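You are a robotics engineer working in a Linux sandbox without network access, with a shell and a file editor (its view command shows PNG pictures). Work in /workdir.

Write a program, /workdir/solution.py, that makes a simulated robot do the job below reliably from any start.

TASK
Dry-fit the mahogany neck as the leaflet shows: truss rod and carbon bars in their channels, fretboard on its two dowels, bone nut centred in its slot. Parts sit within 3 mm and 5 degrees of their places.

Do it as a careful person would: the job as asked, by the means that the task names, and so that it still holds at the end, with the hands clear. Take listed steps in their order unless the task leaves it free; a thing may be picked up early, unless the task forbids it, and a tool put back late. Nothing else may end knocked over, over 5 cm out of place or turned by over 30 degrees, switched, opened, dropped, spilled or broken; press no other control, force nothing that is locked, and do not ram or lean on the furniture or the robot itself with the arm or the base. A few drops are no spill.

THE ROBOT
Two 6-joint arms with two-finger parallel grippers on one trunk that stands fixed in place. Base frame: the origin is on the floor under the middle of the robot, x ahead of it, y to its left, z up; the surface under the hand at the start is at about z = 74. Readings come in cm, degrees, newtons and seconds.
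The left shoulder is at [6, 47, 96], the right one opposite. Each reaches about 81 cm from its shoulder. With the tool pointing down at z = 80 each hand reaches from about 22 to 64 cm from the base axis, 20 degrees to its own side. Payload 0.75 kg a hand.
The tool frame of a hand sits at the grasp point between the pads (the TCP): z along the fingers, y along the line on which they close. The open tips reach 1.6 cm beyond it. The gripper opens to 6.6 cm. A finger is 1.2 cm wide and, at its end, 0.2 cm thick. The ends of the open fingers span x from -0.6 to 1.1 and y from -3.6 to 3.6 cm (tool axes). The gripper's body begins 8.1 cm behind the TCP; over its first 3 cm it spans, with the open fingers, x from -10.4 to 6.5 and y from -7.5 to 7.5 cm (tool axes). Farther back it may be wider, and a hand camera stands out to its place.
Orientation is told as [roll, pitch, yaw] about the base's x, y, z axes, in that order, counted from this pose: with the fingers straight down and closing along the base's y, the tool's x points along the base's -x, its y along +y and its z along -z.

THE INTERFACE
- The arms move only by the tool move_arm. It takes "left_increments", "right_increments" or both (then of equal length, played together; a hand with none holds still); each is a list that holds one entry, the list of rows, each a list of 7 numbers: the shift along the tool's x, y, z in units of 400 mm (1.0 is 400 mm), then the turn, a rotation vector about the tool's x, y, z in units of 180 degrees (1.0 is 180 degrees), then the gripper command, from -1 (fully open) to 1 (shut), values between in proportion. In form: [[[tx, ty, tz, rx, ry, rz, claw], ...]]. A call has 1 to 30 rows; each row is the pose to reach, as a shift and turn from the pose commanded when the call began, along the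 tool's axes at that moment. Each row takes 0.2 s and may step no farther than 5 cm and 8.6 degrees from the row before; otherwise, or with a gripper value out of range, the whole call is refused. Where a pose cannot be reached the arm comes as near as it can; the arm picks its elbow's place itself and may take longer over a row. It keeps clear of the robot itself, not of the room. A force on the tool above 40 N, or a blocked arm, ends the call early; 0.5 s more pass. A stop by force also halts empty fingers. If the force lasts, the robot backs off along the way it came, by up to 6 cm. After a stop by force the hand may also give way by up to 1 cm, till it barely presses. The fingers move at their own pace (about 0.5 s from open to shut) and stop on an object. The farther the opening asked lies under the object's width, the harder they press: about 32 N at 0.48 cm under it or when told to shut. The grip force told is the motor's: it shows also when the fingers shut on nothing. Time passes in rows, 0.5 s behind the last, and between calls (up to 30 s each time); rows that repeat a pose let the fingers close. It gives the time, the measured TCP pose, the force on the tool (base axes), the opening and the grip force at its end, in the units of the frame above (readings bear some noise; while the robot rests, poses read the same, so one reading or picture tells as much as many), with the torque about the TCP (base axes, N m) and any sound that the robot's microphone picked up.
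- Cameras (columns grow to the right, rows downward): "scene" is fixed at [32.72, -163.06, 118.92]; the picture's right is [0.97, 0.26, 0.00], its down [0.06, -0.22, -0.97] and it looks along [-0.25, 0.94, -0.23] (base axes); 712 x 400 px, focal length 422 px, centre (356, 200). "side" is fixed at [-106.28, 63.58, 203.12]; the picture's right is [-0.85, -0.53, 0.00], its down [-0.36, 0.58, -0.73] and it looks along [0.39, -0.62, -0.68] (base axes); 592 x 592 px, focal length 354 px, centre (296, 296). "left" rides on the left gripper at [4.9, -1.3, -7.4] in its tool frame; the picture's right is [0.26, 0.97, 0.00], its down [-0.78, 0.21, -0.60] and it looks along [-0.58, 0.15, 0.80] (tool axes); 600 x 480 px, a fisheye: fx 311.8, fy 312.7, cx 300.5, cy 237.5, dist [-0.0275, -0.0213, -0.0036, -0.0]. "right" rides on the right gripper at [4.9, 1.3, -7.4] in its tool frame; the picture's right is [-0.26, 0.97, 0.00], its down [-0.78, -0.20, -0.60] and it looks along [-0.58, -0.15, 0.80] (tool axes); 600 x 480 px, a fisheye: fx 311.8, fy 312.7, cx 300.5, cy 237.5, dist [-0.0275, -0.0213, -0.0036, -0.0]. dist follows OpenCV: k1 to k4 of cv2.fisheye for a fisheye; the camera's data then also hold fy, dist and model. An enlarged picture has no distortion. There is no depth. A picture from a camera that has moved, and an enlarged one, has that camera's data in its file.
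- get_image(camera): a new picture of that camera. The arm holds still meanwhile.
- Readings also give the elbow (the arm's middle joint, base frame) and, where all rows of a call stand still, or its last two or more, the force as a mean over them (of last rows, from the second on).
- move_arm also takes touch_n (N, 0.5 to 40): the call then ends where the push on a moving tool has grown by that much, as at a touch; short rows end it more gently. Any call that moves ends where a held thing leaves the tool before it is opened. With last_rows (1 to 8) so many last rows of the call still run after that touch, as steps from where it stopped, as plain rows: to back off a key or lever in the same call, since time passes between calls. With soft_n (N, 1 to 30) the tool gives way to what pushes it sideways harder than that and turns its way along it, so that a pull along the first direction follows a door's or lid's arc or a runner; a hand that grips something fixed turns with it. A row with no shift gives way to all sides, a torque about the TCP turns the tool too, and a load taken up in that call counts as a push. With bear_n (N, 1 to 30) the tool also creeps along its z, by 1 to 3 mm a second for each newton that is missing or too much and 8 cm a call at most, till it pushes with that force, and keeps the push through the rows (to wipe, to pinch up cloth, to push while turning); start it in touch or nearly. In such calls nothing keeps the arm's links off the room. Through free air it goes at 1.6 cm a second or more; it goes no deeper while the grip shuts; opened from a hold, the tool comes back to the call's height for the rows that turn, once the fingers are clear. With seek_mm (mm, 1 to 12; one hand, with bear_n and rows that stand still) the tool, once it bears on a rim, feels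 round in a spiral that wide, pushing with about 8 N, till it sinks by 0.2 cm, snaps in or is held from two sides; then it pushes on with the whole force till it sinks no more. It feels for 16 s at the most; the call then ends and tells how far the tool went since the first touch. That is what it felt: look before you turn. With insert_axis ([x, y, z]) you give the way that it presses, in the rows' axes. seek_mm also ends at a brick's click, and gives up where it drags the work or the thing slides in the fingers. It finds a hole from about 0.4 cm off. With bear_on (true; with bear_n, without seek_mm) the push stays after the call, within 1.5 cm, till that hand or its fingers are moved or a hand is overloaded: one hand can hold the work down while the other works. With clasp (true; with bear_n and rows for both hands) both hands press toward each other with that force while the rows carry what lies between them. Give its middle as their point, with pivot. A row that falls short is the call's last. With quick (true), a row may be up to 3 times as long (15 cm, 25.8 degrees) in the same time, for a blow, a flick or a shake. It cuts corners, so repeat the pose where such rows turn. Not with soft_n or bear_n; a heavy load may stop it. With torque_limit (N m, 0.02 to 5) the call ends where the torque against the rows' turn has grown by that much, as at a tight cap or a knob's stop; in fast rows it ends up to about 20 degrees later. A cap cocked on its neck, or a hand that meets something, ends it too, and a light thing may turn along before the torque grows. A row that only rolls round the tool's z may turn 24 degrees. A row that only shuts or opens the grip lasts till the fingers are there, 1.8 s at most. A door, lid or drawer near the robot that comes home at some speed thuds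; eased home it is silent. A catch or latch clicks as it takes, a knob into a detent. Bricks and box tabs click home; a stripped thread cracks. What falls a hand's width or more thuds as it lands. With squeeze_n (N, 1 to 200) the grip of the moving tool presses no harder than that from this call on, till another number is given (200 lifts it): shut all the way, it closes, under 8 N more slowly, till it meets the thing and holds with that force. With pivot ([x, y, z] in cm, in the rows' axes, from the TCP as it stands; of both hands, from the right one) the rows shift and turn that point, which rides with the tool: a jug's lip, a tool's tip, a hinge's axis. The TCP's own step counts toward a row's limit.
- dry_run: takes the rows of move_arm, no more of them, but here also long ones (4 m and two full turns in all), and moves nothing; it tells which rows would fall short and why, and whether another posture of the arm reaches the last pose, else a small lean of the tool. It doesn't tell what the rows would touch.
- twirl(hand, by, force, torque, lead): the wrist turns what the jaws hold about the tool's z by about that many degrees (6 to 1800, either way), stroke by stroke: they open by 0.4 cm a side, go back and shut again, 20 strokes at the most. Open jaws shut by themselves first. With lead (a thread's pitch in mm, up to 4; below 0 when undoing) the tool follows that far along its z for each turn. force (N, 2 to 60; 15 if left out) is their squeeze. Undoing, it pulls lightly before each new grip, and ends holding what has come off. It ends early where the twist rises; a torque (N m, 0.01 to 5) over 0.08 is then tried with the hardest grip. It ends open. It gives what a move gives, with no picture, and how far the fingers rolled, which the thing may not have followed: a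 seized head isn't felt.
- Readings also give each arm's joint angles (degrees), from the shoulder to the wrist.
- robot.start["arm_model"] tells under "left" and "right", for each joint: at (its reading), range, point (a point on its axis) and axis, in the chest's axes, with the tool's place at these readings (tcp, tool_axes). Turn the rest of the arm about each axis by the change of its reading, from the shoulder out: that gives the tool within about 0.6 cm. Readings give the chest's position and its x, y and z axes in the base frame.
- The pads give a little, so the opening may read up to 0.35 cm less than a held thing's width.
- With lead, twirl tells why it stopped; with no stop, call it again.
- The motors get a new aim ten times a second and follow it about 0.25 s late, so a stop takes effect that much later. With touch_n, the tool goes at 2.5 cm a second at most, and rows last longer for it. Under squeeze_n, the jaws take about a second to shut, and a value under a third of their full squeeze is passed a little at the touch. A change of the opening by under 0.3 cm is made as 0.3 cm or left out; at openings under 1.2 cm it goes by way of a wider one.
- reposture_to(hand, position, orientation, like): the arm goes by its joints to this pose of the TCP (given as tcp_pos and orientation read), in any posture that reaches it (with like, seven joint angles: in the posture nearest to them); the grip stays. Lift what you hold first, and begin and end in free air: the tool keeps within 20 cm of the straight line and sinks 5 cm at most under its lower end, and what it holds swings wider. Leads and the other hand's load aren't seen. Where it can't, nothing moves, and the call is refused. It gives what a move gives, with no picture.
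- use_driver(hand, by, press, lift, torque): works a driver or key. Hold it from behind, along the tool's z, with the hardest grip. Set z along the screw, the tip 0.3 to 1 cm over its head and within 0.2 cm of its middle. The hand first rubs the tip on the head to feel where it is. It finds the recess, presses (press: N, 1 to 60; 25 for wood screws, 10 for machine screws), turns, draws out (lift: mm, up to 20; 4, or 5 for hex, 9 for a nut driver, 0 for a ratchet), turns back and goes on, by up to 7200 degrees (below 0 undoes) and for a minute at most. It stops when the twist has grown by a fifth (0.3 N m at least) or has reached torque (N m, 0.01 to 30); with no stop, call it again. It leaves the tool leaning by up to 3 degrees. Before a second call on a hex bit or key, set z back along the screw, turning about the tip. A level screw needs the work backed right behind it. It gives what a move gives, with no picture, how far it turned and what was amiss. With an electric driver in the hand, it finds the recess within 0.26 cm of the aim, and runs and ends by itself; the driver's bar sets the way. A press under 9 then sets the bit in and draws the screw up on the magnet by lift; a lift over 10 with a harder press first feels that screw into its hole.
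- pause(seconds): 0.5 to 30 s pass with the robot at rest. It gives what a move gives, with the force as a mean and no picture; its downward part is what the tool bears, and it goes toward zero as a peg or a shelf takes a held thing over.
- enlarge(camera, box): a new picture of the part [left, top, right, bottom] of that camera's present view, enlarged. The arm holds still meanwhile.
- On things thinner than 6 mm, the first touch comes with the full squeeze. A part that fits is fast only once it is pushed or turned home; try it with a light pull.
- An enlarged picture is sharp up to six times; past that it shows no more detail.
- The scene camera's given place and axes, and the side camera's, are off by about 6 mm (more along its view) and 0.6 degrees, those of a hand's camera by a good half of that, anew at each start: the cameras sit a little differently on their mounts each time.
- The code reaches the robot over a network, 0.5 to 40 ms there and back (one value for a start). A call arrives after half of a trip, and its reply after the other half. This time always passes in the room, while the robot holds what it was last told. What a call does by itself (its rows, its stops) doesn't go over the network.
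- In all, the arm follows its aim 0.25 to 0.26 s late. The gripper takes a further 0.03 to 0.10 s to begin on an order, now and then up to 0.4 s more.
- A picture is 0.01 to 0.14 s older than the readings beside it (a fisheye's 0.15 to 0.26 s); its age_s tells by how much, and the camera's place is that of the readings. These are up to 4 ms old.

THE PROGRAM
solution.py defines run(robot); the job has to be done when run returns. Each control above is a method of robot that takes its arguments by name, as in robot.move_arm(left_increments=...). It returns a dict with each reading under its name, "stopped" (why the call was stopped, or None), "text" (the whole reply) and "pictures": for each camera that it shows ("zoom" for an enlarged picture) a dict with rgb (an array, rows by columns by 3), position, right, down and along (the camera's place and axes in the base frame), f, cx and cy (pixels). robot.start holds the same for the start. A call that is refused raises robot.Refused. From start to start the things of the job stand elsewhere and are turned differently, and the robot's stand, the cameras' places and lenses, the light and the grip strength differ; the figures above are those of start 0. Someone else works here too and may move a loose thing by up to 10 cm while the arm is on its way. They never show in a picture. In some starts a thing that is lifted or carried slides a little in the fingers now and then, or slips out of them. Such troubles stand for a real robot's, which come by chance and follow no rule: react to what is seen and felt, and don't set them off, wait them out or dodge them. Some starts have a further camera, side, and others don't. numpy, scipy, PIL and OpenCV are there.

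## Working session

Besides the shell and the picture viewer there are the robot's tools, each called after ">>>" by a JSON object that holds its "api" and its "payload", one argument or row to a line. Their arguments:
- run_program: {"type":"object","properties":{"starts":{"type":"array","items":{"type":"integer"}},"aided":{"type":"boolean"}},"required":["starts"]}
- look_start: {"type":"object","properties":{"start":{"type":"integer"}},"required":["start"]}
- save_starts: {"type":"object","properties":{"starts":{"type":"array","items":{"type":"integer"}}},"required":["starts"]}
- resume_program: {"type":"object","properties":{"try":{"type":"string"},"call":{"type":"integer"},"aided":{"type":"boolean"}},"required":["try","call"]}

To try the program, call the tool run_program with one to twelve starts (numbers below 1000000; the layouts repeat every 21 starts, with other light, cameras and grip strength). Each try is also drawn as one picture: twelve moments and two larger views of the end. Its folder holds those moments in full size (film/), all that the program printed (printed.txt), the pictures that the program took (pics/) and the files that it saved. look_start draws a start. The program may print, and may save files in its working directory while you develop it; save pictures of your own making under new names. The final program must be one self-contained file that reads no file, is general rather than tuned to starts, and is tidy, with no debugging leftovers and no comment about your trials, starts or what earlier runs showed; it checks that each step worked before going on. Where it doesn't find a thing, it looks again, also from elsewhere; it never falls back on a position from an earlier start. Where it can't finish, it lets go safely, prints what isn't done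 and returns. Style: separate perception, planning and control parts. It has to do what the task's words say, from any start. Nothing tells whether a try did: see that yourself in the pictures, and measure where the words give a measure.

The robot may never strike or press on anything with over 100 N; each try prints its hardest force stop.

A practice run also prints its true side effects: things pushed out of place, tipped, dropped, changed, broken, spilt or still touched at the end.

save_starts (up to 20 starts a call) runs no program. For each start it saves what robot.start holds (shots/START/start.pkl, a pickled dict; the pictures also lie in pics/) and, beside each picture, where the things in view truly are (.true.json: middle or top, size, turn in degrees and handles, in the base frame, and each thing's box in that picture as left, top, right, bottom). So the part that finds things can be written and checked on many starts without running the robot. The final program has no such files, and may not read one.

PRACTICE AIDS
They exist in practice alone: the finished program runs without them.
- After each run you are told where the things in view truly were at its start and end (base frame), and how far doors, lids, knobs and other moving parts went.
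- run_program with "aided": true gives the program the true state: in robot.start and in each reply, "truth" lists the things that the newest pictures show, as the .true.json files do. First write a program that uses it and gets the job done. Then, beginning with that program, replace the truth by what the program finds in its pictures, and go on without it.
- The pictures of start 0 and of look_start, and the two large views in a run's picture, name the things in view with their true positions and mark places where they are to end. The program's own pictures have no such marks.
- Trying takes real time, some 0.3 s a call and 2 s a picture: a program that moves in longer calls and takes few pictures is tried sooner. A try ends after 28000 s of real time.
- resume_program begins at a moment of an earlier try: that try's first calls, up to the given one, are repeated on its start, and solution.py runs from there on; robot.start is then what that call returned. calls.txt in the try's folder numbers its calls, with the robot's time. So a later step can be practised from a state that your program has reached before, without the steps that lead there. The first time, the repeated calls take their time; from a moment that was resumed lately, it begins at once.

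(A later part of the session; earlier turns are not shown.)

```bash
cd /workdir; cat > /tmp/s.py <<'E'
import json,pickle,glob
import numpy as np
for i in range(3,21):
    s=pickle.load(open(f'shots/{i}/start.pkl','rb'))
    print('==',i,s['left_tcp_pos'],s['right_tcp_pos'], {c:(p['rgb'].shape[:2],round(p['f'])) for c,p in s['pictures'].items() if c in('scene','side')}, s['pictures']['scene']['position'])
    t=json.load(open(f'shots/{i}/pics/000_left.true.json'))
    for o in t['things']:
        if any(w in o['name'] for w in ['knob','post','stud','switch']): continue
        if 'size' not in o: print('   ',o); continue
        print('   ',o['name'],o['centre'],o['yaw'],o['tilt'] or '', o['size'] if not any(w in o['name'] for w in ['truss','carbon','fret','dowel','nut','rest','neck']) else '')
E
python3 /tmp/s.py
```

```text
== 3 [35.13, 2.13, 95.83] [38.29, -33.01, 101.59] {'scene': ((400, 712), 520), 'side': ((592, 592), 348)} [-27.55 155.45 157.78]
    blue truss rod [37.6, -26.8, 75.8] -83.0  
    carbon bar [29.3, -27.8, 75.7] -83.0  
    carbon bar [33.5, -27.3, 75.7] -83.0  
    dotted fretboard [60.4, -31.2, 75.7] -87.0  
    black dowel [53.9, -1.7, 74.9] -90.0  
    black dowel [41.4, 2.2, 74.9] 89.0  
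    bone top nut [29.3, 12.9, 74.6] 49.0  
    dowel block [34.5, 4.0, 75.0] -90.0  
    rod rest [33.5, -27.3, 74.8] -83.0  
    mahogany neck [48.0, -20.4, 76.0] -90.0  
    {'name': 'brown pickup box lid flap', 'centre': [44.5, 26.2, 74.1], 'handles': [[44.5, 24.7, 74.1]], 'moves': 'turns', 'axis': [-1.0, 0.0, 0.0], 'pivot': [44.5, 28.4, 74.1], 'now': 0.0, 'shut_open': [90.0, 0.0], 'box': [429, 154, 502, 245]}
    fretboard rest [60.4, -31.2, 74.7] -87.0  
    {'name': 'brown pickup box right lid wing', 'centre': [33.3, 35.7, 74.1], 'handles': [[31.6, 34.5, 74.1]], 'moves': 'turns', 'axis': [0.0, 1.0, 0.0], 'pivot': [35.3, 36.0, 74.1], 'now': 0.0, 'shut_open': [90.0, 0.0], 'box': [499, 129, 561, 192]}
== 4 [28.02, 7.2, 106.74] [37.45, -24.09, 98.61] {'scene': ((400, 712), 433), 'side': ((592, 592), 299)} [-104.72  103.1   153.66]
    blue truss rod [47.5, -21.4, 75.8] -93.0  
    carbon bar [39.1, -21.0, 75.7] -93.0  
    carbon bar [43.3, -21.2, 75.7] -93.0  
    dotted fretboard [73.1, -19.6, 75.7] -85.0  
    black dowel [35.5, 1.7, 74.9] -36.0  
    black dowel [44.1, 4.2, 74.9] 38.0  
    bone top nut [36.3, 17.8, 74.6] 97.0  
    rod rest [43.3, -21.2, 74.8] -93.0  
    mahogany neck [58.0, -10.4, 76.0] -90.0  
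    dowel block [44.5, 14.0, 75.0] -90.0  
    fretboard rest [73.1, -19.6, 74.7] -85.0  
== 5 [35.04, 4.34, 101.71] [34.07, -24.33, 108.57] {'scene': ((400, 712), 484), 'side': ((592, 592), 312)} [  2.86 129.43 121.87]
    blue truss rod [49.9, -21.6, 75.8] -93.0  
    carbon bar [41.5, -21.2, 75.7] -93.0  
    carbon bar [45.7, -21.4, 75.7] -93.0  
    dotted fretboard [69.5, -21.9, 75.7] -90.0  
    black dowel [37.0, 18.0, 74.9] 50.0  
    black dowel [52.6, 5.7, 74.9] 41.0  
    bone top nut [47.7, -10.7, 75.5] -96.0 26 
    dowel block [44.5, 9.0, 75.0] -90.0  
    rod rest [45.7, -21.4, 74.8] -93.0  
    mahogany neck [58.0, -15.4, 76.0] -90.0  
    {'name': 'brown pickup box lid flap', 'centre': [54.5, 31.2, 74.1], 'handles': [[54.5, 29.7, 74.1]], 'moves': 'turns', 'axis': [-1.0, 0.0, 0.0], 'pivot': [54.5, 33.4, 74.1], 'now': 0.0, 'shut_open': [90.0, 0.0], 'box': [394, 220, 464, 295]}
== 6 [34.59, 23.45, 103.75] [33.02, -12.53, 103.21] {'scene': ((400, 712), 550), 'side': ((592, 592), 467)} [-145.21   68.06  224.93]
    blue truss rod [41.5, -3.3, 75.8] -91.0  
    carbon bar [33.1, -3.2, 75.7] -91.0  
    carbon bar [37.3, -3.2, 75.7] -91.0  
    dotted fretboard [64.1, -2.0, 75.7] -91.0  
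    black dowel [45.4, 20.0, 74.9] 20.0  
    black dowel [32.9, 19.4, 74.9] -76.0  
    bone top nut [62.0, 11.3, 76.6] -54.0  
    dowel block [39.5, 29.0, 75.0] -90.0  
    rod rest [37.3, -3.2, 74.8] -91.0  
    mahogany neck [53.0, 4.6, 76.0] -90.0  
    {'name': 'brown pickup box lid flap', 'centre': [49.5, 51.2, 74.1], 'handles': [[49.5, 49.7, 74.1]], 'moves': 'turns', 'axis': [-1.0, 0.0, 0.0], 'pivot': [49.5, 53.4, 74.1], 'now': 0.0, 'shut_open': [90.0, 0.0], 'box': [433, 194, 474, 235]}
== 7 [34.27, 8.63, 102.86] [40.02, -25.36, 104.29] {'scene': ((400, 712), 550), 'side': ((592, 592), 349)} [-41.02 166.39 120.59]
    blue truss rod [54.5, -22.0, 75.8] -86.0  
    carbon bar [46.1, -22.5, 75.7] -86.0  
    carbon bar [50.3, -22.2, 75.7] -86.0  
    dotted fretboard [74.9, -28.6, 75.7] -86.0  
    black dowel [47.6, 2.5, 74.9] -54.0  
    black dowel [48.2, -21.7, 74.9] 15.0  
    bone top nut [47.4, 16.9, 74.6] 24.0  
    dowel block [49.5, 9.0, 75.0] -90.0  
    rod rest [50.3, -22.2, 74.8] -86.0  
    mahogany neck [63.0, -15.4, 76.0] -90.0  
    {'name': 'brown pickup box lid flap', 'centre': [59.5, 31.2, 74.1], 'handles': [[59.5, 29.7, 74.1]], 'moves': 'turns', 'axis': [-1.0, 0.0, 0.0], 'pivot': [59.5, 33.4, 74.1], 'now': 0.0, 'shut_open': [90.0, 0.0], 'box': [362, 217, 424, 291]}
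== 8 [34.71, 6.53, 98.28] [30.87, -17.29, 105.07] {'scene': ((400, 712), 550), 'side': ((592, 592), 432)} [ 80.04  80.1  136.29]
    blue truss rod [41.3, -19.9, 75.8] -89.0  
    carbon bar [32.9, -20.1, 75.7] -89.0  
    carbon bar [37.1, -20.0, 75.7] -89.0  
    dotted fretboard [66.0, -16.6, 75.7] -92.0  
    black dowel [58.9, -4.2, 74.9] 55.0  
    black dowel [44.8, 1.2, 74.9] -15.0  
    bone top nut [31.6, 16.7, 74.6] -66.0  
    dowel block [37.0, 11.3, 75.0] -101.0  
    rod rest [37.1, -20.0, 74.8] -89.0  
    mahogany neck [53.0, -15.4, 76.0] -90.0  
    {'name': 'brown pickup box lid flap', 'centre': [49.5, 31.2, 74.1], 'handles': [[49.5, 29.7, 74.1]], 'moves': 'turns', 'axis': [-1.0, 0.0, 0.0], 'pivot': [49.5, 33.4, 74.1], 'now': 0.0, 'shut_open': [90.0, 0.0], 'box': [438, 196, 483, 244]}
    {'name': 'brown pickup box right lid wing', 'centre': [38.2, 40.7, 74.1], 'handles': [[36.6, 39.5, 74.1]], 'moves': 'turns', 'axis': [0.0, 1.0, 0.0], 'pivot': [40.3, 41.1, 74.1], 'now': 0.0, 'shut_open': [90.0, 0.0], 'box': [486, 170, 545, 219]}
    {'name': 'brown pickup box lid', 'centre': [49.5, 41.1, 74.1], 'moves': 'turns', 'axis': [-1.0, 0.0, 0.0], 'pivot': [49.5, 48.7, 74.1], 'now': 0.0, 'shut_open': [90.0, 0.0], 'box': [443, 193, 543, 298]}
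== 9 [34.78, 5.4, 95.88] [41.63, -30.09, 100.39] {'scene': ((400, 712), 550), 'side': ((592, 592), 338)} [ -7.31 153.28 167.82]
    blue truss rod [42.5, -25.0, 75.8] -85.0  
    carbon bar [34.1, -25.7, 75.7] -85.0  
    carbon bar [38.3, -25.3, 75.7] -85.0  
    dotted fretboard [65.4, -15.7, 75.7] -91.0  
    black dowel [32.5, 14.5, 74.9] 121.0  
    black dowel [33.5, 10.6, 74.9] 47.0  
    bone top nut [37.1, -5.4, 74.6] -81.0  
    dowel block [39.5, 9.0, 75.0] -90.0  
    rod rest [38.3, -25.3, 74.8] -85.0  
    mahogany neck [53.0, -15.4, 76.0] -90.0  
    {'name': 'brown pickup box lid flap', 'centre': [49.5, 31.2, 74.1], 'handles': [[49.5, 29.7, 74.1]], 'moves': 'turns', 'axis': [-1.0, 0.0, 0.0], 'pivot': [49.5, 33.4, 74.1], 'now': 0.0, 'shut_open': [90.0, 0.0], 'box': [416, 210, 495, 301]}
    fretboard rest [65.4, -15.7, 74.7] -91.0  
== 10 [34.52, 7.48, 99.34] [34.39, -23.82, 108.28] {'scene': ((400, 712), 550), 'side': ((592, 592), 374)} [ 56.83 102.94 124.48]
    blue truss rod [37.0, -22.4, 75.8] -94.0  
    carbon bar [28.6, -21.8, 75.7] -94.0  
    carbon bar [32.8, -22.1, 75.7] -94.0  
    dotted fretboard [60.1, -20.1, 75.7] -91.0  
    black dowel [36.0, 16.4, 74.9] 151.0  
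    black dowel [41.8, -7.9, 74.9] -42.0  
    bone top nut [28.6, 5.3, 74.6] 103.0  
    dowel block [34.5, 9.0, 75.0] -90.0  
    rod rest [32.8, -22.1, 74.8] -94.0  
    mahogany neck [48.0, -15.4, 76.0] -90.0  
    {'name': 'brown pickup box lid flap', 'centre': [44.5, 31.2, 74.1], 'handles': [[44.5, 29.7, 74.1]], 'moves': 'turns', 'axis': [-1.0, 0.0, 0.0], 'pivot': [44.5, 33.4, 74.1], 'now': 0.0, 'shut_open': [90.0, 0.0], 'box': [422, 148, 493, 236]}
    {'name': 'brown pickup box right lid wing', 'centre': [33.2, 40.7, 74.1], 'handles': [[31.6, 39.5, 74.1]], 'moves': 'turns', 'axis': [0.0, 1.0, 0.0], 'pivot': [35.3, 41.0, 74.1], 'now': 0.0, 'shut_open': [90.0, 0.0], 'box': [489, 126, 551, 185]}
    fretboard rest [60.1, -20.1, 74.7] -91.0  
    {'name': 'brown pickup box lid', 'centre': [44.5, 41.1, 74.1], 'moves': 'turns', 'axis': [-1.0, 0.0, 0.0], 'pivot': [44.5, 48.7, 74.1], 'now': 0.0, 'shut_open': [90.0, 0.0], 'box': [442, 147, 550, 272]}
== 11 [35.07, 2.71, 95.79] [36.57, -35.09, 101.13] {'scene': ((400, 712), 550), 'side': ((592, 592), 469)} [ 59.84 129.25 149.8 ]
    blue truss rod [40.7, -27.0, 75.8] -90.0  
    carbon bar [32.3, -26.9, 75.7] -90.0  
    carbon bar [36.5, -27.0, 75.7] -90.0  
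    dotted fretboard [59.9, -32.1, 75.7] -90.0  
    black dowel [36.2, 14.3, 74.9] -35.0  
    black dowel [38.3, 0.4, 74.9] -84.0  
    bone top nut [26.9, -9.8, 74.6] -92.0  
    dowel block [33.1, 0.1, 75.0] -72.0  
    rod rest [36.5, -27.0, 74.8] -90.0  
    mahogany neck [48.0, -20.4, 76.0] -90.0  
    {'name': 'brown pickup box lid flap', 'centre': [44.5, 26.2, 74.1], 'handles': [[44.5, 24.7, 74.1]], 'moves': 'turns', 'axis': [-1.0, 0.0, 0.0], 'pivot': [44.5, 28.4, 74.1], 'now': 0.0, 'shut_open': [90.0, 0.0], 'box': [433, 165, 500, 234]}
    fretboard rest [59.9, -32.1, 74.7] -90.0  
    {'name': 'brown pickup box right lid wing', 'centre': [33.3, 35.7, 74.1], 'handles': [[31.6, 34.5, 74.1]], 'moves': 'turns', 'axis': [0.0, 1.0, 0.0], 'pivot': [35.3, 36.0, 74.1], 'now': 0.0, 'shut_open': [90.0, 0.0], 'box': [499, 144, 556, 206]}
== 12 [35.1, 2.51, 95.85] [38.32, -34.93, 100.1] {'scene': ((400, 712), 550), 'side': ((592, 592), 334)} [ -4.69 156.68 123.8 ]
    blue truss rod [38.2, -22.5, 75.8] -94.0  
    carbon bar [29.8, -21.9, 75.7] -94.0  
    carbon bar [34.0, -22.2, 75.7] -94.0  
    dotted fretboard [59.3, -24.1, 75.7] -93.0  
    black dowel [38.4, 3.1, 74.9] 45.0  
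    black dowel [36.4, -16.9, 74.9] -69.0  
    bone top nut [27.7, -18.9, 74.6] -154.0  
    dowel block [34.5, 9.0, 75.0] -90.0  
    rod rest [34.0, -22.2, 74.8] -94.0  
    mahogany neck [48.0, -15.4, 76.0] -90.0  
    fretboard rest [59.3, -24.1, 74.7] -93.0  
== 13 [33.54, 10.92, 101.52] [34.15, -24.17, 105.65] {'scene': ((400, 712), 376), 'side': ((592, 592), 331)} [ -10.17 -158.7   146.37]
    blue truss rod [33.5, -13.0, 75.8] -90.0  
    carbon bar [25.1, -13.0, 75.7] -90.0  
    carbon bar [29.3, -13.0, 75.7] -90.0  
    dotted fretboard [54.7, -10.6, 75.7] -90.0  
    black dowel [34.4, 10.6, 74.9] -82.0  
    black dowel [36.1, -6.3, 74.9] 133.0  
    bone top nut [50.1, -4.8, 74.6] 116.0  
    dowel block [29.5, 19.0, 75.0] -90.0  
    mahogany neck [43.0, -5.4, 76.0] -90.0  
    rod rest [29.3, -13.0, 74.8] -90.0  
    fretboard rest [54.7, -10.6, 74.7] -90.0  
== 14 [34.97, 4.28, 99.03] [35.63, -27.3, 108.87] {'scene': ((400, 712), 360), 'side': ((592, 592), 335)} [ -17.78 -164.65  150.59]
    blue truss rod [36.1, -23.2, 75.8] -89.0  
    carbon bar [27.7, -23.3, 75.7] -89.0  
    carbon bar [31.9, -23.2, 75.7] -89.0  
    dotted fretboard [61.4, -25.8, 75.7] -82.0  
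    black dowel [34.7, 17.2, 74.9] 126.0  
    black dowel [29.2, 2.5, 74.9] -136.0  
    bone top nut [26.6, -13.0, 75.5] 79.0 27 
    dowel block [34.5, 9.0, 75.0] -90.0  
    mahogany neck [48.0, -15.4, 76.0] -90.0  
    rod rest [31.9, -23.2, 74.8] -89.0  
    {'name': 'brown pickup box lid flap', 'centre': [44.5, 31.2, 74.1], 'handles': [[44.5, 29.7, 74.1]], 'moves': 'turns', 'axis': [-1.0, 0.0, 0.0], 'pivot': [44.5, 33.4, 74.1], 'now': 0.0, 'shut_open': [90.0, 0.0], 'box': [437, 176, 508, 284]}
    fretboard rest [61.4, -25.8, 74.7] -82.0  
    {'name': 'brown pickup box right lid wing', 'centre': [33.3, 40.7, 74.1], 'handles': [[31.6, 39.5, 74.1]], 'moves': 'turns', 'axis': [0.0, 1.0, 0.0], 'pivot': [35.3, 41.0, 74.1], 'now': 0.0, 'shut_open': [90.0, 0.0], 'box': [509, 152, 563, 209]}
== 15 [35.17, -0.08, 95.74] [40.73, -39.64, 105.75] {'scene': ((400, 712), 436), 'side': ((592, 592), 355)} [-99.94 105.78 138.75]
    blue truss rod [43.0, -26.5, 75.8] -89.0  
    carbon bar [34.6, -26.6, 75.7] -89.0  
    carbon bar [38.8, -26.5, 75.7] -89.0  
    dotted fretboard [66.4, -31.8, 75.7] -83.0  
    black dowel [44.0, 10.1, 74.9] -106.0  
    black dowel [30.4, -4.0, 74.9] 123.0  
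    bone top nut [36.1, -23.5, 74.6] -63.0  
    dowel block [39.5, 4.0, 75.0] -90.0  
    rod rest [38.8, -26.5, 74.8] -89.0  
    mahogany neck [53.0, -20.4, 76.0] -90.0  
    {'name': 'brown pickup box lid flap', 'centre': [49.5, 26.2, 74.1], 'handles': [[49.5, 24.7, 74.1]], 'moves': 'turns', 'axis': [-1.0, 0.0, 0.0], 'pivot': [49.5, 28.4, 74.1], 'now': 0.0, 'shut_open': [90.0, 0.0], 'box': [432, 206, 497, 289]}
== 16 [35.18, 1.8, 95.82] [32.93, -25.78, 108.27] {'scene': ((400, 712), 550), 'side': ((592, 592), 321)} [  7.84 154.81 132.22]
    blue truss rod [47.9, -32.7, 75.8] -90.0  
    carbon bar [39.5, -32.7, 75.7] -90.0  
    carbon bar [43.7, -32.7, 75.7] -90.0  
    dotted fretboard [68.1, -19.3, 75.7] -89.0  
    black dowel [35.7, -1.9, 74.9] 45.0  
    black dowel [35.9, 1.2, 74.9] -71.0  
    bone top nut [49.9, 3.9, 74.6] 99.0  
    dowel block [44.5, 4.0, 75.0] -90.0  
    rod rest [43.7, -32.7, 74.8] -90.0  
    {'name': 'brown pickup box lid flap', 'centre': [54.5, 26.2, 74.1], 'handles': [[54.5, 24.7, 74.1]], 'moves': 'turns', 'axis': [-1.0, 0.0, 0.0], 'pivot': [54.5, 28.4, 74.1], 'now': 0.0, 'shut_open': [90.0, 0.0], 'box': [435, 235, 476, 294]}
    mahogany neck [58.0, -20.4, 76.0] -90.0  
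    {'name': 'brown pickup box right lid wing', 'centre': [43.2, 35.7, 74.1], 'handles': [[41.6, 34.5, 74.1]], 'moves': 'turns', 'axis': [0.0, 1.0, 0.0], 'pivot': [45.3, 36.1, 74.1], 'now': 0.0, 'shut_open': [90.0, 0.0], 'box': [480, 207, 540, 252]}
    fretboard rest [68.1, -19.3, 74.7] -89.0  
== 17 [35.21, 0.67, 95.84] [34.21, -24.01, 103.59] {'scene': ((400, 712), 530), 'side': ((592, 592), 302)} [-33.12 158.06 162.01]
    blue truss rod [47.9, -23.6, 75.8] -92.0  
    carbon bar [39.5, -23.3, 75.7] -92.0  
    carbon bar [43.7, -23.4, 75.7] -92.0  
    dotted fretboard [68.7, -18.6, 75.7] -87.0  
    black dowel [48.8, 19.0, 74.9] 64.0  
    bone top nut [38.1, -0.6, 74.6] -157.0  
    dowel block [44.5, 9.0, 75.0] -90.0  
    rod rest [43.7, -23.4, 74.8] -92.0  
    mahogany neck [58.0, -15.4, 76.0] -90.0  
    {'name': 'brown pickup box lid flap', 'centre': [54.5, 31.2, 74.1], 'handles': [[54.5, 29.7, 74.1]], 'moves': 'turns', 'axis': [-1.0, 0.0, 0.0], 'pivot': [54.5, 33.4, 74.1], 'now': 0.0, 'shut_open': [90.0, 0.0], 'box': [438, 243, 499, 312]}
    fretboard rest [68.7, -18.6, 74.7] -87.0  
== 18 [28.31, 6.04, 107.22] [35.57, -28.01, 104.95] {'scene': ((400, 712), 456), 'side': ((592, 592), 380)} [ 13.33 125.04 125.54]
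    blue truss rod [43.8, -20.2, 75.8] -87.0  
    carbon bar [35.5, -20.7, 75.7] -87.0  
    carbon bar [39.7, -20.5, 75.7] -87.0  
    dotted fretboard [63.8, -28.8, 75.7] -90.0  
    black dowel [45.4, 11.9, 74.9] 150.0  
    black dowel [30.0, 7.8, 74.9] 160.0  
    bone top nut [60.7, -12.9, 75.5] 82.0 28 
    rod rest [39.7, -20.5, 74.8] -87.0  
    dowel block [39.5, 9.0, 75.0] -90.0  
    mahogany neck [53.0, -15.4, 76.0] -90.0  
    fretboard rest [63.8, -28.8, 74.7] -90.0  
== 19 [34.75, 6.16, 100.79] [33.05, -25.62, 107.27] {'scene': ((400, 712), 439), 'side': ((592, 592), 348)} [ -9.61 121.93 150.2 ]
    blue truss rod [43.8, -25.7, 75.8] -85.0  
    carbon bar [35.5, -26.4, 75.7] -85.0  
    carbon bar [39.6, -26.1, 75.7] -85.0  
    dotted fretboard [64.9, -17.2, 75.7] -94.0  
    black dowel [45.1, -15.4, 74.9] -140.0  
    black dowel [31.0, -9.4, 74.9] 7.0  
    bone top nut [35.2, 8.5, 74.6] 16.0  
    dowel block [41.9, 8.5, 75.0] -104.0  
    rod rest [39.6, -26.1, 74.8] -85.0  
    mahogany neck [53.0, -10.4, 76.0] -90.0  
    {'name': 'brown pickup box lid flap', 'centre': [49.5, 36.2, 74.1], 'handles': [[49.5, 34.7, 74.1]], 'moves': 'turns', 'axis': [-1.0, 0.0, 0.0], 'pivot': [49.5, 38.4, 74.1], 'now': 0.0, 'shut_open': [90.0, 0.0], 'box': [456, 184, 505, 243]}
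== 20 [35.06, 3.86, 95.86] [40.04, -34.97, 103.96] {'scene': ((400, 712), 367), 'side': ((592, 592), 339)} [   2.08 -167.77  147.83]
    blue truss rod [39.7, -25.9, 75.8] -90.0  
    carbon bar [31.3, -25.8, 75.7] -90.0  
    carbon bar [35.5, -25.9, 75.7] -90.0  
    dotted fretboard [61.9, -23.3, 75.7] -90.0  
    black dowel [40.5, 10.7, 74.9] -55.0  
    black dowel [26.2, 5.9, 74.9] -141.0  
    bone top nut [34.9, 13.9, 74.6] 170.0  
    dowel block [34.5, 4.0, 75.0] -90.0  
    rod rest [35.5, -25.9, 74.8] -90.0  
    mahogany neck [48.0, -20.4, 76.0] -90.0  
    {'name': 'brown pickup box lid flap', 'centre': [44.5, 26.2, 74.1], 'handles': [[44.5, 24.7, 74.1]], 'moves': 'turns', 'axis': [-1.0, 0.0, 0.0], 'pivot': [44.5, 28.4, 74.1], 'now': 0.0, 'shut_open': [90.0, 0.0], 'box': [437, 175, 497, 239]}
    fretboard rest [61.9, -23.3, 74.7] -90.0  
    {'name': 'brown pickup box right lid wing', 'centre': [33.3, 35.7, 74.1], 'handles': [[31.6, 34.5, 74.1]], 'moves': 'turns', 'axis': [0.0, 1.0, 0.0], 'pivot': [35.3, 36.0, 74.1], 'now': 0.0, 'shut_open': [90.0, 0.0], 'box': [497, 151, 558, 214]}
```

```bash
cd /workdir; mkdir -p v; cat > /tmp/m.py <<'E'
import cv2,numpy as np
for name,rng in [('a',range(0,6)),('b',range(6,12)),('c',range(12,18)),('d',range(18,21))]:
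    rows=[]
    ims=[]
    for i in rng:
        l=cv2.imread(f'shots/{i}/pics/000_left.png'); r=cv2.imread(f'shots/{i}/pics/000_right.png')
        im=np.hstack([r,l]); cv2.putText(im,str(i),(10,30),0,1,(0,255,255),2)
        ims.append(im)
    while len(ims)<6: ims.append(ims[0]*0)
    out=np.vstack([np.hstack(ims[k:k+2]) for k in (0,2,4)])
    cv2.imwrite(f'v/st_{name}.jpg',cv2.resize(out,None,fx=.83,fy=.83,interpolation=cv2.INTER_AREA))
E
python3 /tmp/m.py
```

```text
(no output)
```

View /workdir/v/st_a.jpg

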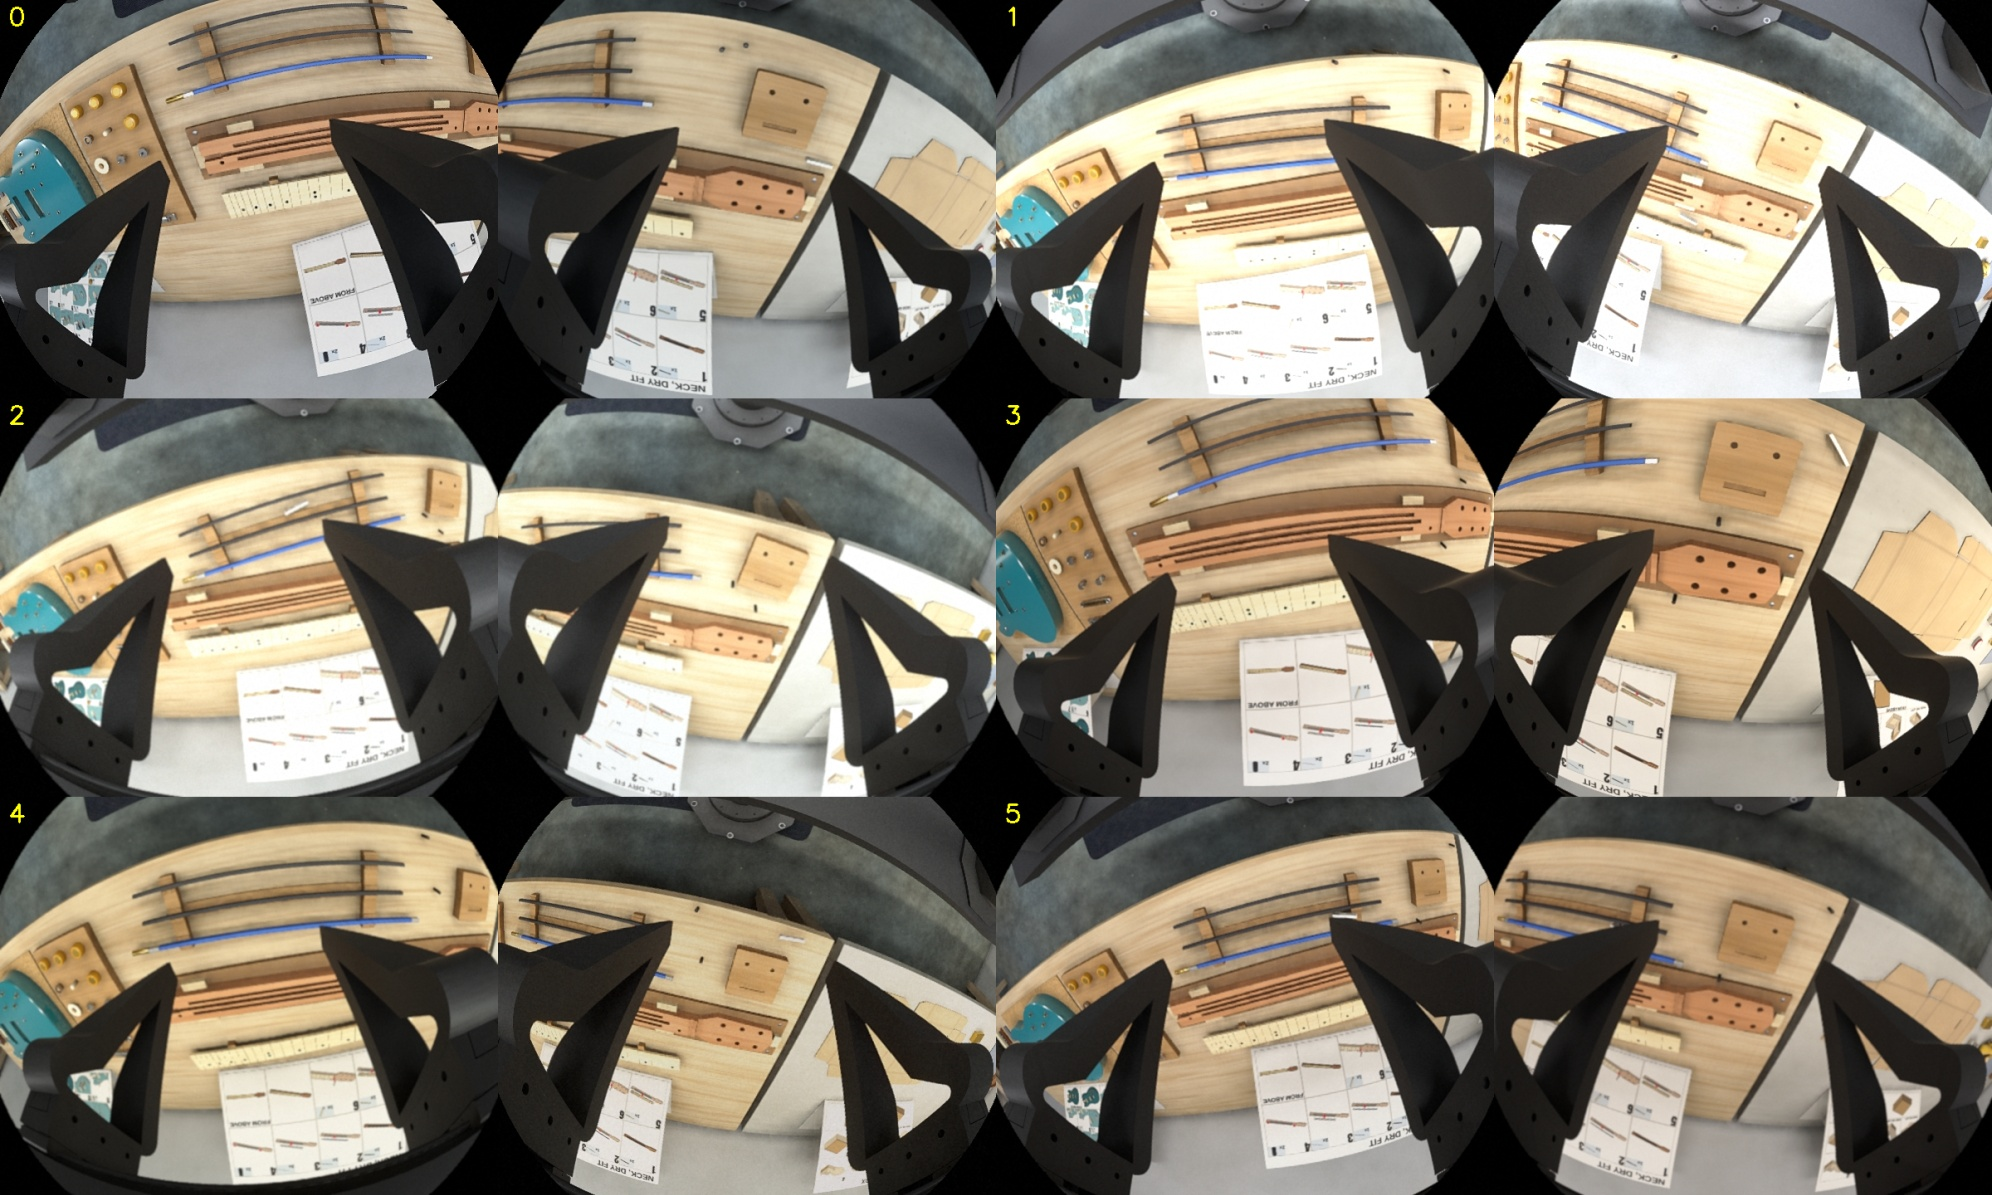

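View /workdir/v/st_b.jpg

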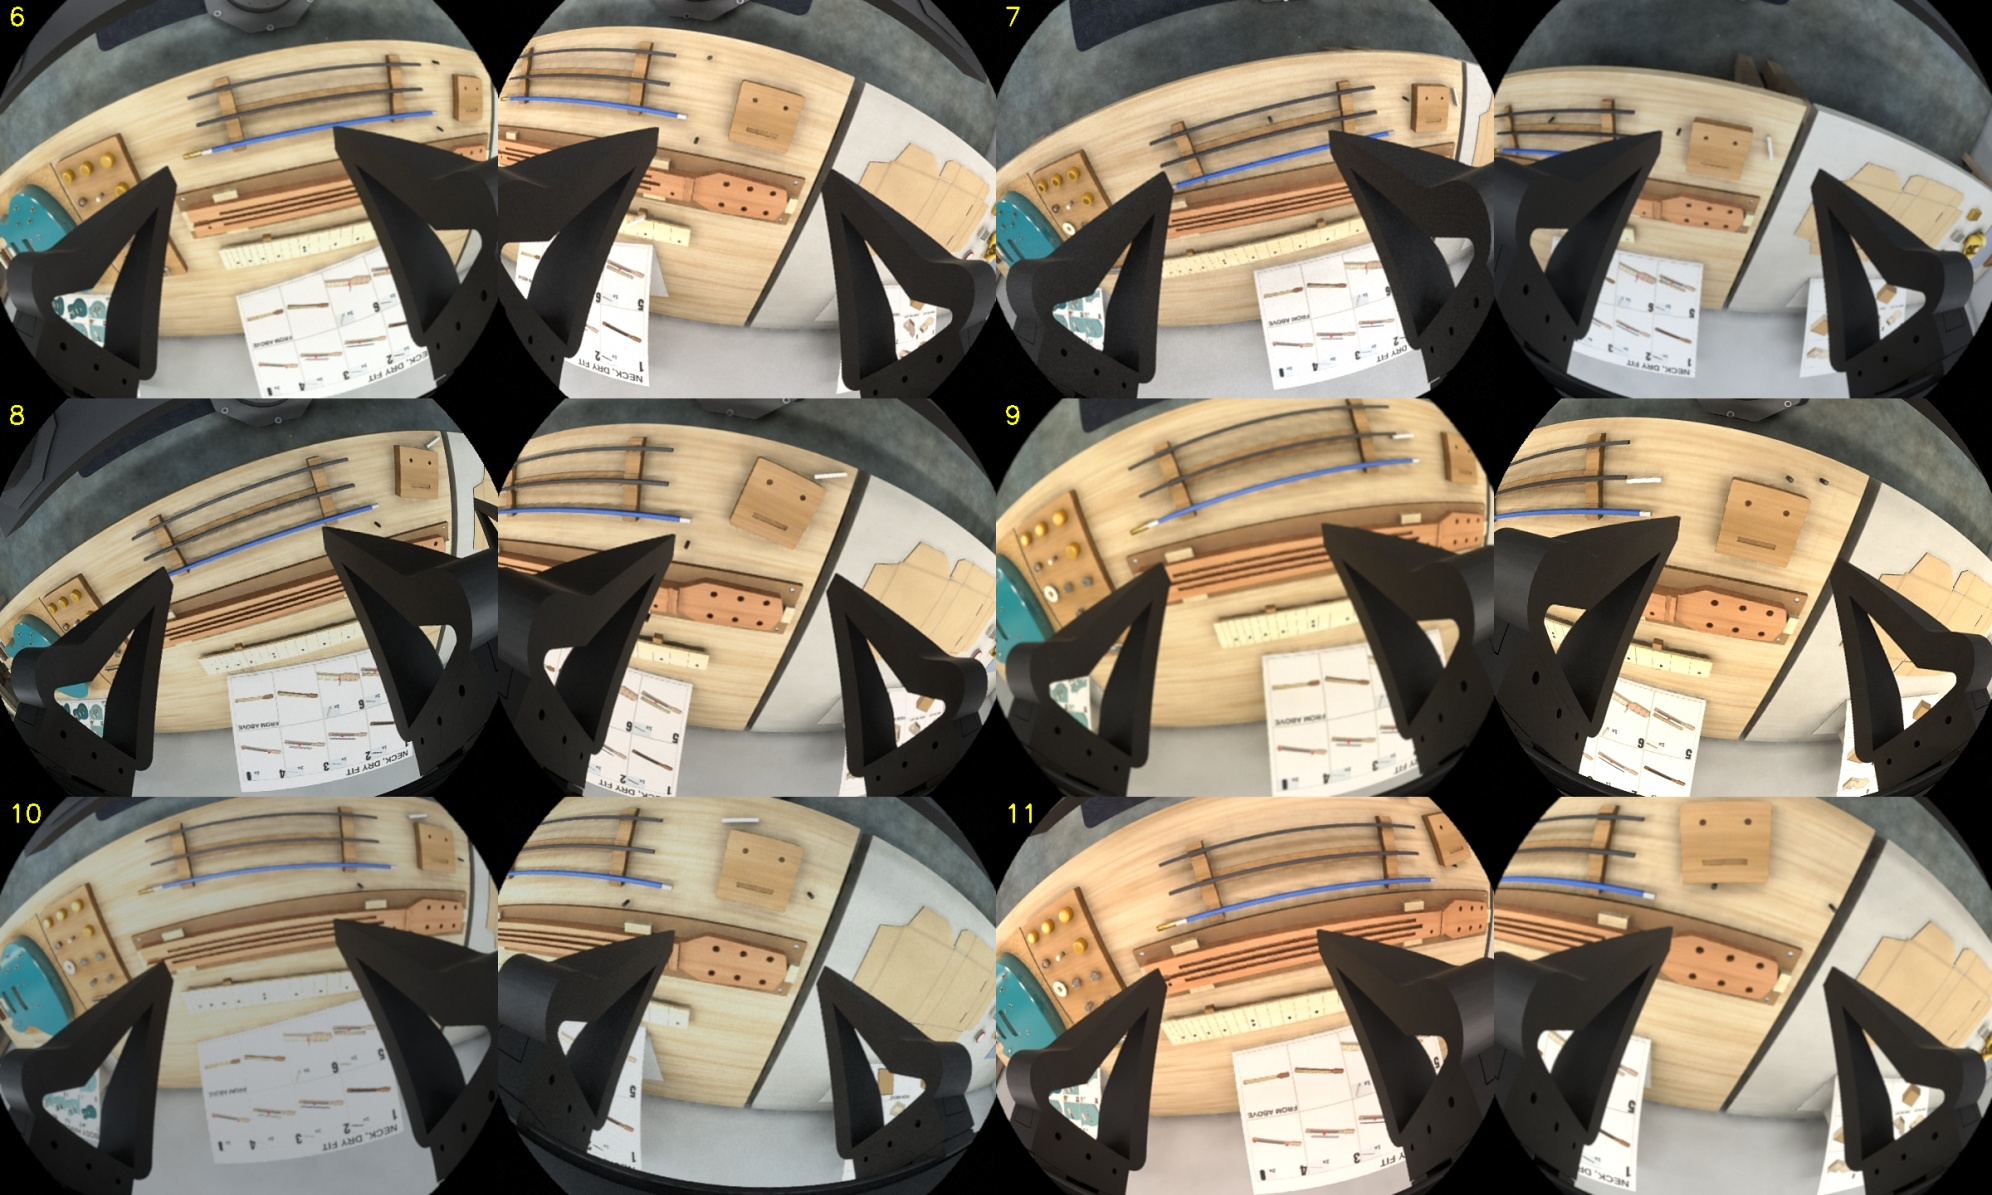

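View /workdir/v/st_c.jpg

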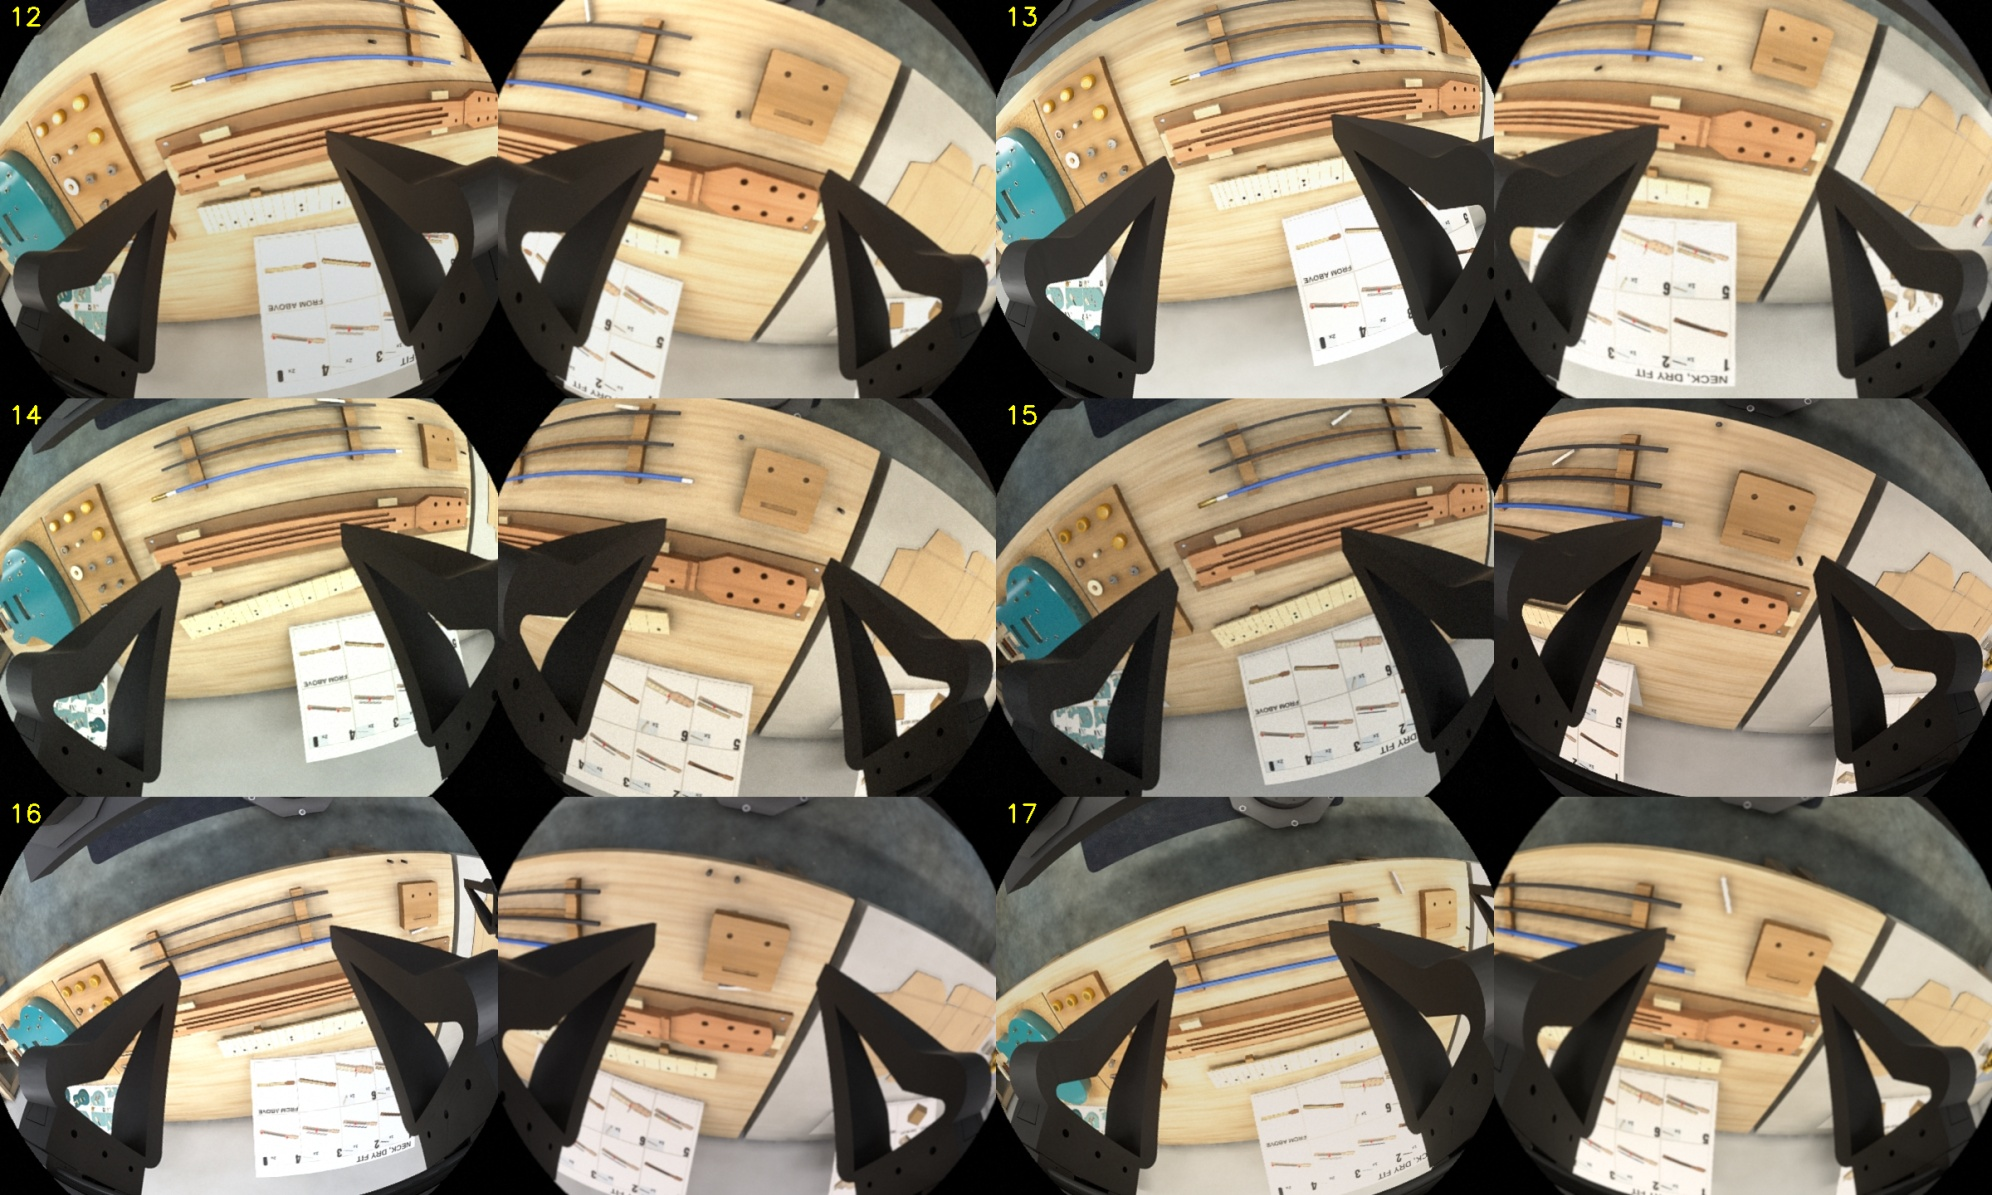

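```bash
cd /workdir; cat > solution.py <<'E'
import numpy as np, pickle
def run(robot):
    s=robot.start
    print([k for k in s])
    print(s.get('truth'))
    print([m for m in dir(robot) if not m.startswith('_')])
    for cam,box in [('right',[340,260,500,460]),('left',[100,290,280,480]),('scene',[590,140,712,290]),('right',[230,120,420,230]),('left',[180,170,400,300]),('right',[190,60,300,140]),('left',[250,30,410,210])]:
        r=robot.enlarge(camera=cam,box=box)
        z=r['pictures']['zoom']
        print(r['text'],{k:(v.shape if k=='rgb' else v) for k,v in z.items()})
    r=robot.get_image(camera='left')
    print(r.keys(), r['text'])
    r=robot.move_arm(left_increments=[[[0,0,0,0,0,0,-1]]])
    print(r.keys(), r['text'], r['pictures'].keys())
    r=robot.dry_run(left_increments=[[[-1,0,0.4,0,0,0,-1]]])
    print(r)
E
```

```text
(no output)
```

>>> {"api": "run_program", "payload": {
  "starts": [0],
  "aided": true
}}

```text
start 0: the program ran to its end; ended at 1 s after 10 calls; force stops 0; side effects: none; picture: runs/003_start0/film.png
truly, at the start (base frame, cm): blue truss rod middle [42.0, -28.9, 75.8], turned -89.0 degrees; carbon bar middle [33.6, -29.0, 75.7], turned -89.0 degrees; carbon bar middle [37.8, -28.9, 75.7], turned -89.0 degrees; dotted fretboard middle [63.4, -23.4, 75.7], turned -89.0 degrees; black dowel middle [33.5, -0.2, 74.9], turned -146.0 degrees; black dowel middle [32.4, 2.4, 74.9], turned 121.0 degrees; bone top nut middle [46.0, 16.7, 74.6], turned 89.0 degrees; dowel block middle [39.5, 9.0, 75.0], turned -90.0 degrees; rod rest middle [37.8, -28.9, 74.8], turned -89.0 degrees; mahogany neck middle [53.0, -15.4, 76.0], turned -90.0 degrees; gold speed knob middle [43.5, -57.3, 76.5], turned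 90.0 degrees; gold speed knob middle [37.7, -57.3, 76.5], turned 90.0 degrees; thumbwheel post middle [49.3, -57.5, 76.5], turned 90.0 degrees; tailpiece stud middle [54.5, -57.5, 76.3], turned 90.0 degrees; cream switch tip middle [43.5, -62.5, 77.0], turned 90.0 degrees; gold speed knob middle [37.7, -62.5, 76.5], turned 90.0 degrees
truly, at the end (base frame, cm): blue truss rod middle [42.0, -28.9, 75.8], turned -89.0 degrees; carbon bar middle [33.6, -29.0, 75.7], turned -89.0 degrees; carbon bar middle [37.8, -28.9, 75.7], turned -89.0 degrees; dotted fretboard middle [63.4, -23.4, 75.7], turned -89.0 degrees; black dowel middle [33.5, -0.2, 74.9], turned -146.0 degrees; black dowel middle [32.4, 2.4, 74.9], turned 121.0 degrees; bone top nut middle [46.0, 16.7, 74.6], turned 89.0 degrees; dowel block middle [39.5, 9.0, 75.0], turned -90.0 degrees; rod rest middle [37.8, -28.9, 74.8], turned -89.0 degrees; mahogany neck middle [53.0, -15.4, 76.0], turned -90.0 degrees; gold speed knob middle [43.5, -57.3, 76.5], turned 90.0 degrees; gold speed knob middle [37.7, -57.3, 76.5], turned 90.0 degrees; thumbwheel post middle [49.3, -57.5, 76.5], turned 90.0 degrees; tailpiece stud middle [54.5, -57.5, 76.3], turned 90.0 degrees; cream switch tip middle [43.5, -62.5, 77.0], turned 90.0 degrees; gold speed knob middle [37.7, -62.5, 76.5], turned 90.0 degrees
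'left hand would fall short: row 1 (row 1: the arm is stretched; short by 35.1 cm and 0.0 degrees; no clear posture reaches the last pose from here)', 'left hand would fall short': 'row 1 (row 1: the arm is stretched; short by 35.1 cm and 0.0 degrees; no clear posture reaches the last pose from here)', 'truth': [{'name': 'blue truss rod', 'centre': [42.0, -28.9, 75.8], 'size': [42.8, 0.9, 0.9], 'yaw': -89.0, 'tilt': 0, 'foot_top_z': [75.4, 76.3]}, {'name': 'carbon bar', 'centre': [33.6, -29.0, 75.7], 'size': [36.0, 0.5, 0.6], 'yaw': -89.0, 'tilt': 0, 'foot_top_z': [75.4, 76.0]}, {'name': 'carbon bar', 'centre': [37.8, -28.9, 75.7], 'size': [36.0, 0.5, 0.6], 'yaw': -89.0, 'tilt': 0, 'foot_top_z': [75.4, 76.0]}, {'name': 'dotted fretboard', 'centre': [63.4, -23.4, 75.7], 'size': [47.0, 5.8, 0.6], 'yaw': -89.0, 'tilt': 0, 'foot_top_z': [75.4, 76.0]}, {'name': 'black dowel', 'centre': [33.5, -0.2, 74.9], 'size': [0.6, 0.6, 1.8], 'yaw': -146.0, 'tilt': 0, 'foot_top_z': [74.0, 75.8]}, {'name': 'black dowel', 'centre': [32.4, 2.4, 74.9], 'size': [0.6, 0.6, 1.8], 'yaw': 121.0, 'tilt': 0, 'foot_top_z': [74.0, 75.8]}, {'name': 'bone top nut', 'centre': [46.0, 16.7, 74.6], 'size': [4.3, 0.5, 1.2], 'yaw': 89.0, 'tilt': 0, 'foot_top_z': [74.0, 75.2]}, {'name': 'dowel block', 'centre': [39.5, 9.0, 75.0], 'size': [9.0, 9.0, 2.0], 'yaw': -90.0, 'tilt': 0, 'foot_top_z': [74.0, 76.0]}, {'name': 'rod rest', 'centre': [37.8, -28.9, 74.8], 'size': [28.0, 11.2, 1.6], 'yaw': -89.0, 'tilt': 0, 'foot_top_z': [74.0, 75.6]}, {'name': 'mahogany neck', 'centre': [53.0, -15.4, 76.0], 'size': [64.1, 7.4, 2.2], 'yaw': -90.0, 'tilt': 0, 'foot_top_z': [74.9, 77.1]}, {'name': 'gold speed knob', 'centre': [43.5, -57.3, 76.5], 'size': [2.5, 2.4, 1.4], 'yaw': 90.0, 'tilt': 0, 'foot_top_z': [75.8, 77.2]}, {'name':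 'gold speed knob', 'centre': [37.7, -57.3, 76.5], 'size': [2.5, 2.4, 1.4], 'yaw': 90.0, 'tilt': 0, 'foot_top_z': [75.8, 77.2]}, {'name': 'thumbwheel post', 'centre': [49.3, -57.5, 76.5], 'size': [1.8, 1.8, 2.6], 'yaw': 90.0, 'tilt': 0, 'foot_top_z': [75.2, 77.8]}, {'name': 'tailpiece stud', 'centre': [54.5, -57.5, 76.3], 'size': [1.4, 1.4, 3.0], 'yaw': 90.0, 'tilt': 0, 'foot_top_z': [74.8, 77.7]}, {'name': 'cream switch tip', 'centre': [43.5, -62.5, 77.0], 'size': [1.0, 1.0, 1.7], 'yaw': 90.0, 'tilt': 0, 'foot_top_z': [76.2, 77.9]}, {'name': 'gold speed knob', 'centre': [37.7, -62.5, 76.5], 'size': [2.5, 2.4, 1.4], 'yaw': 90.0, 'tilt': 0, 'foot_top_z': [75.8, 77.2]}], 'pictures': {}}
```

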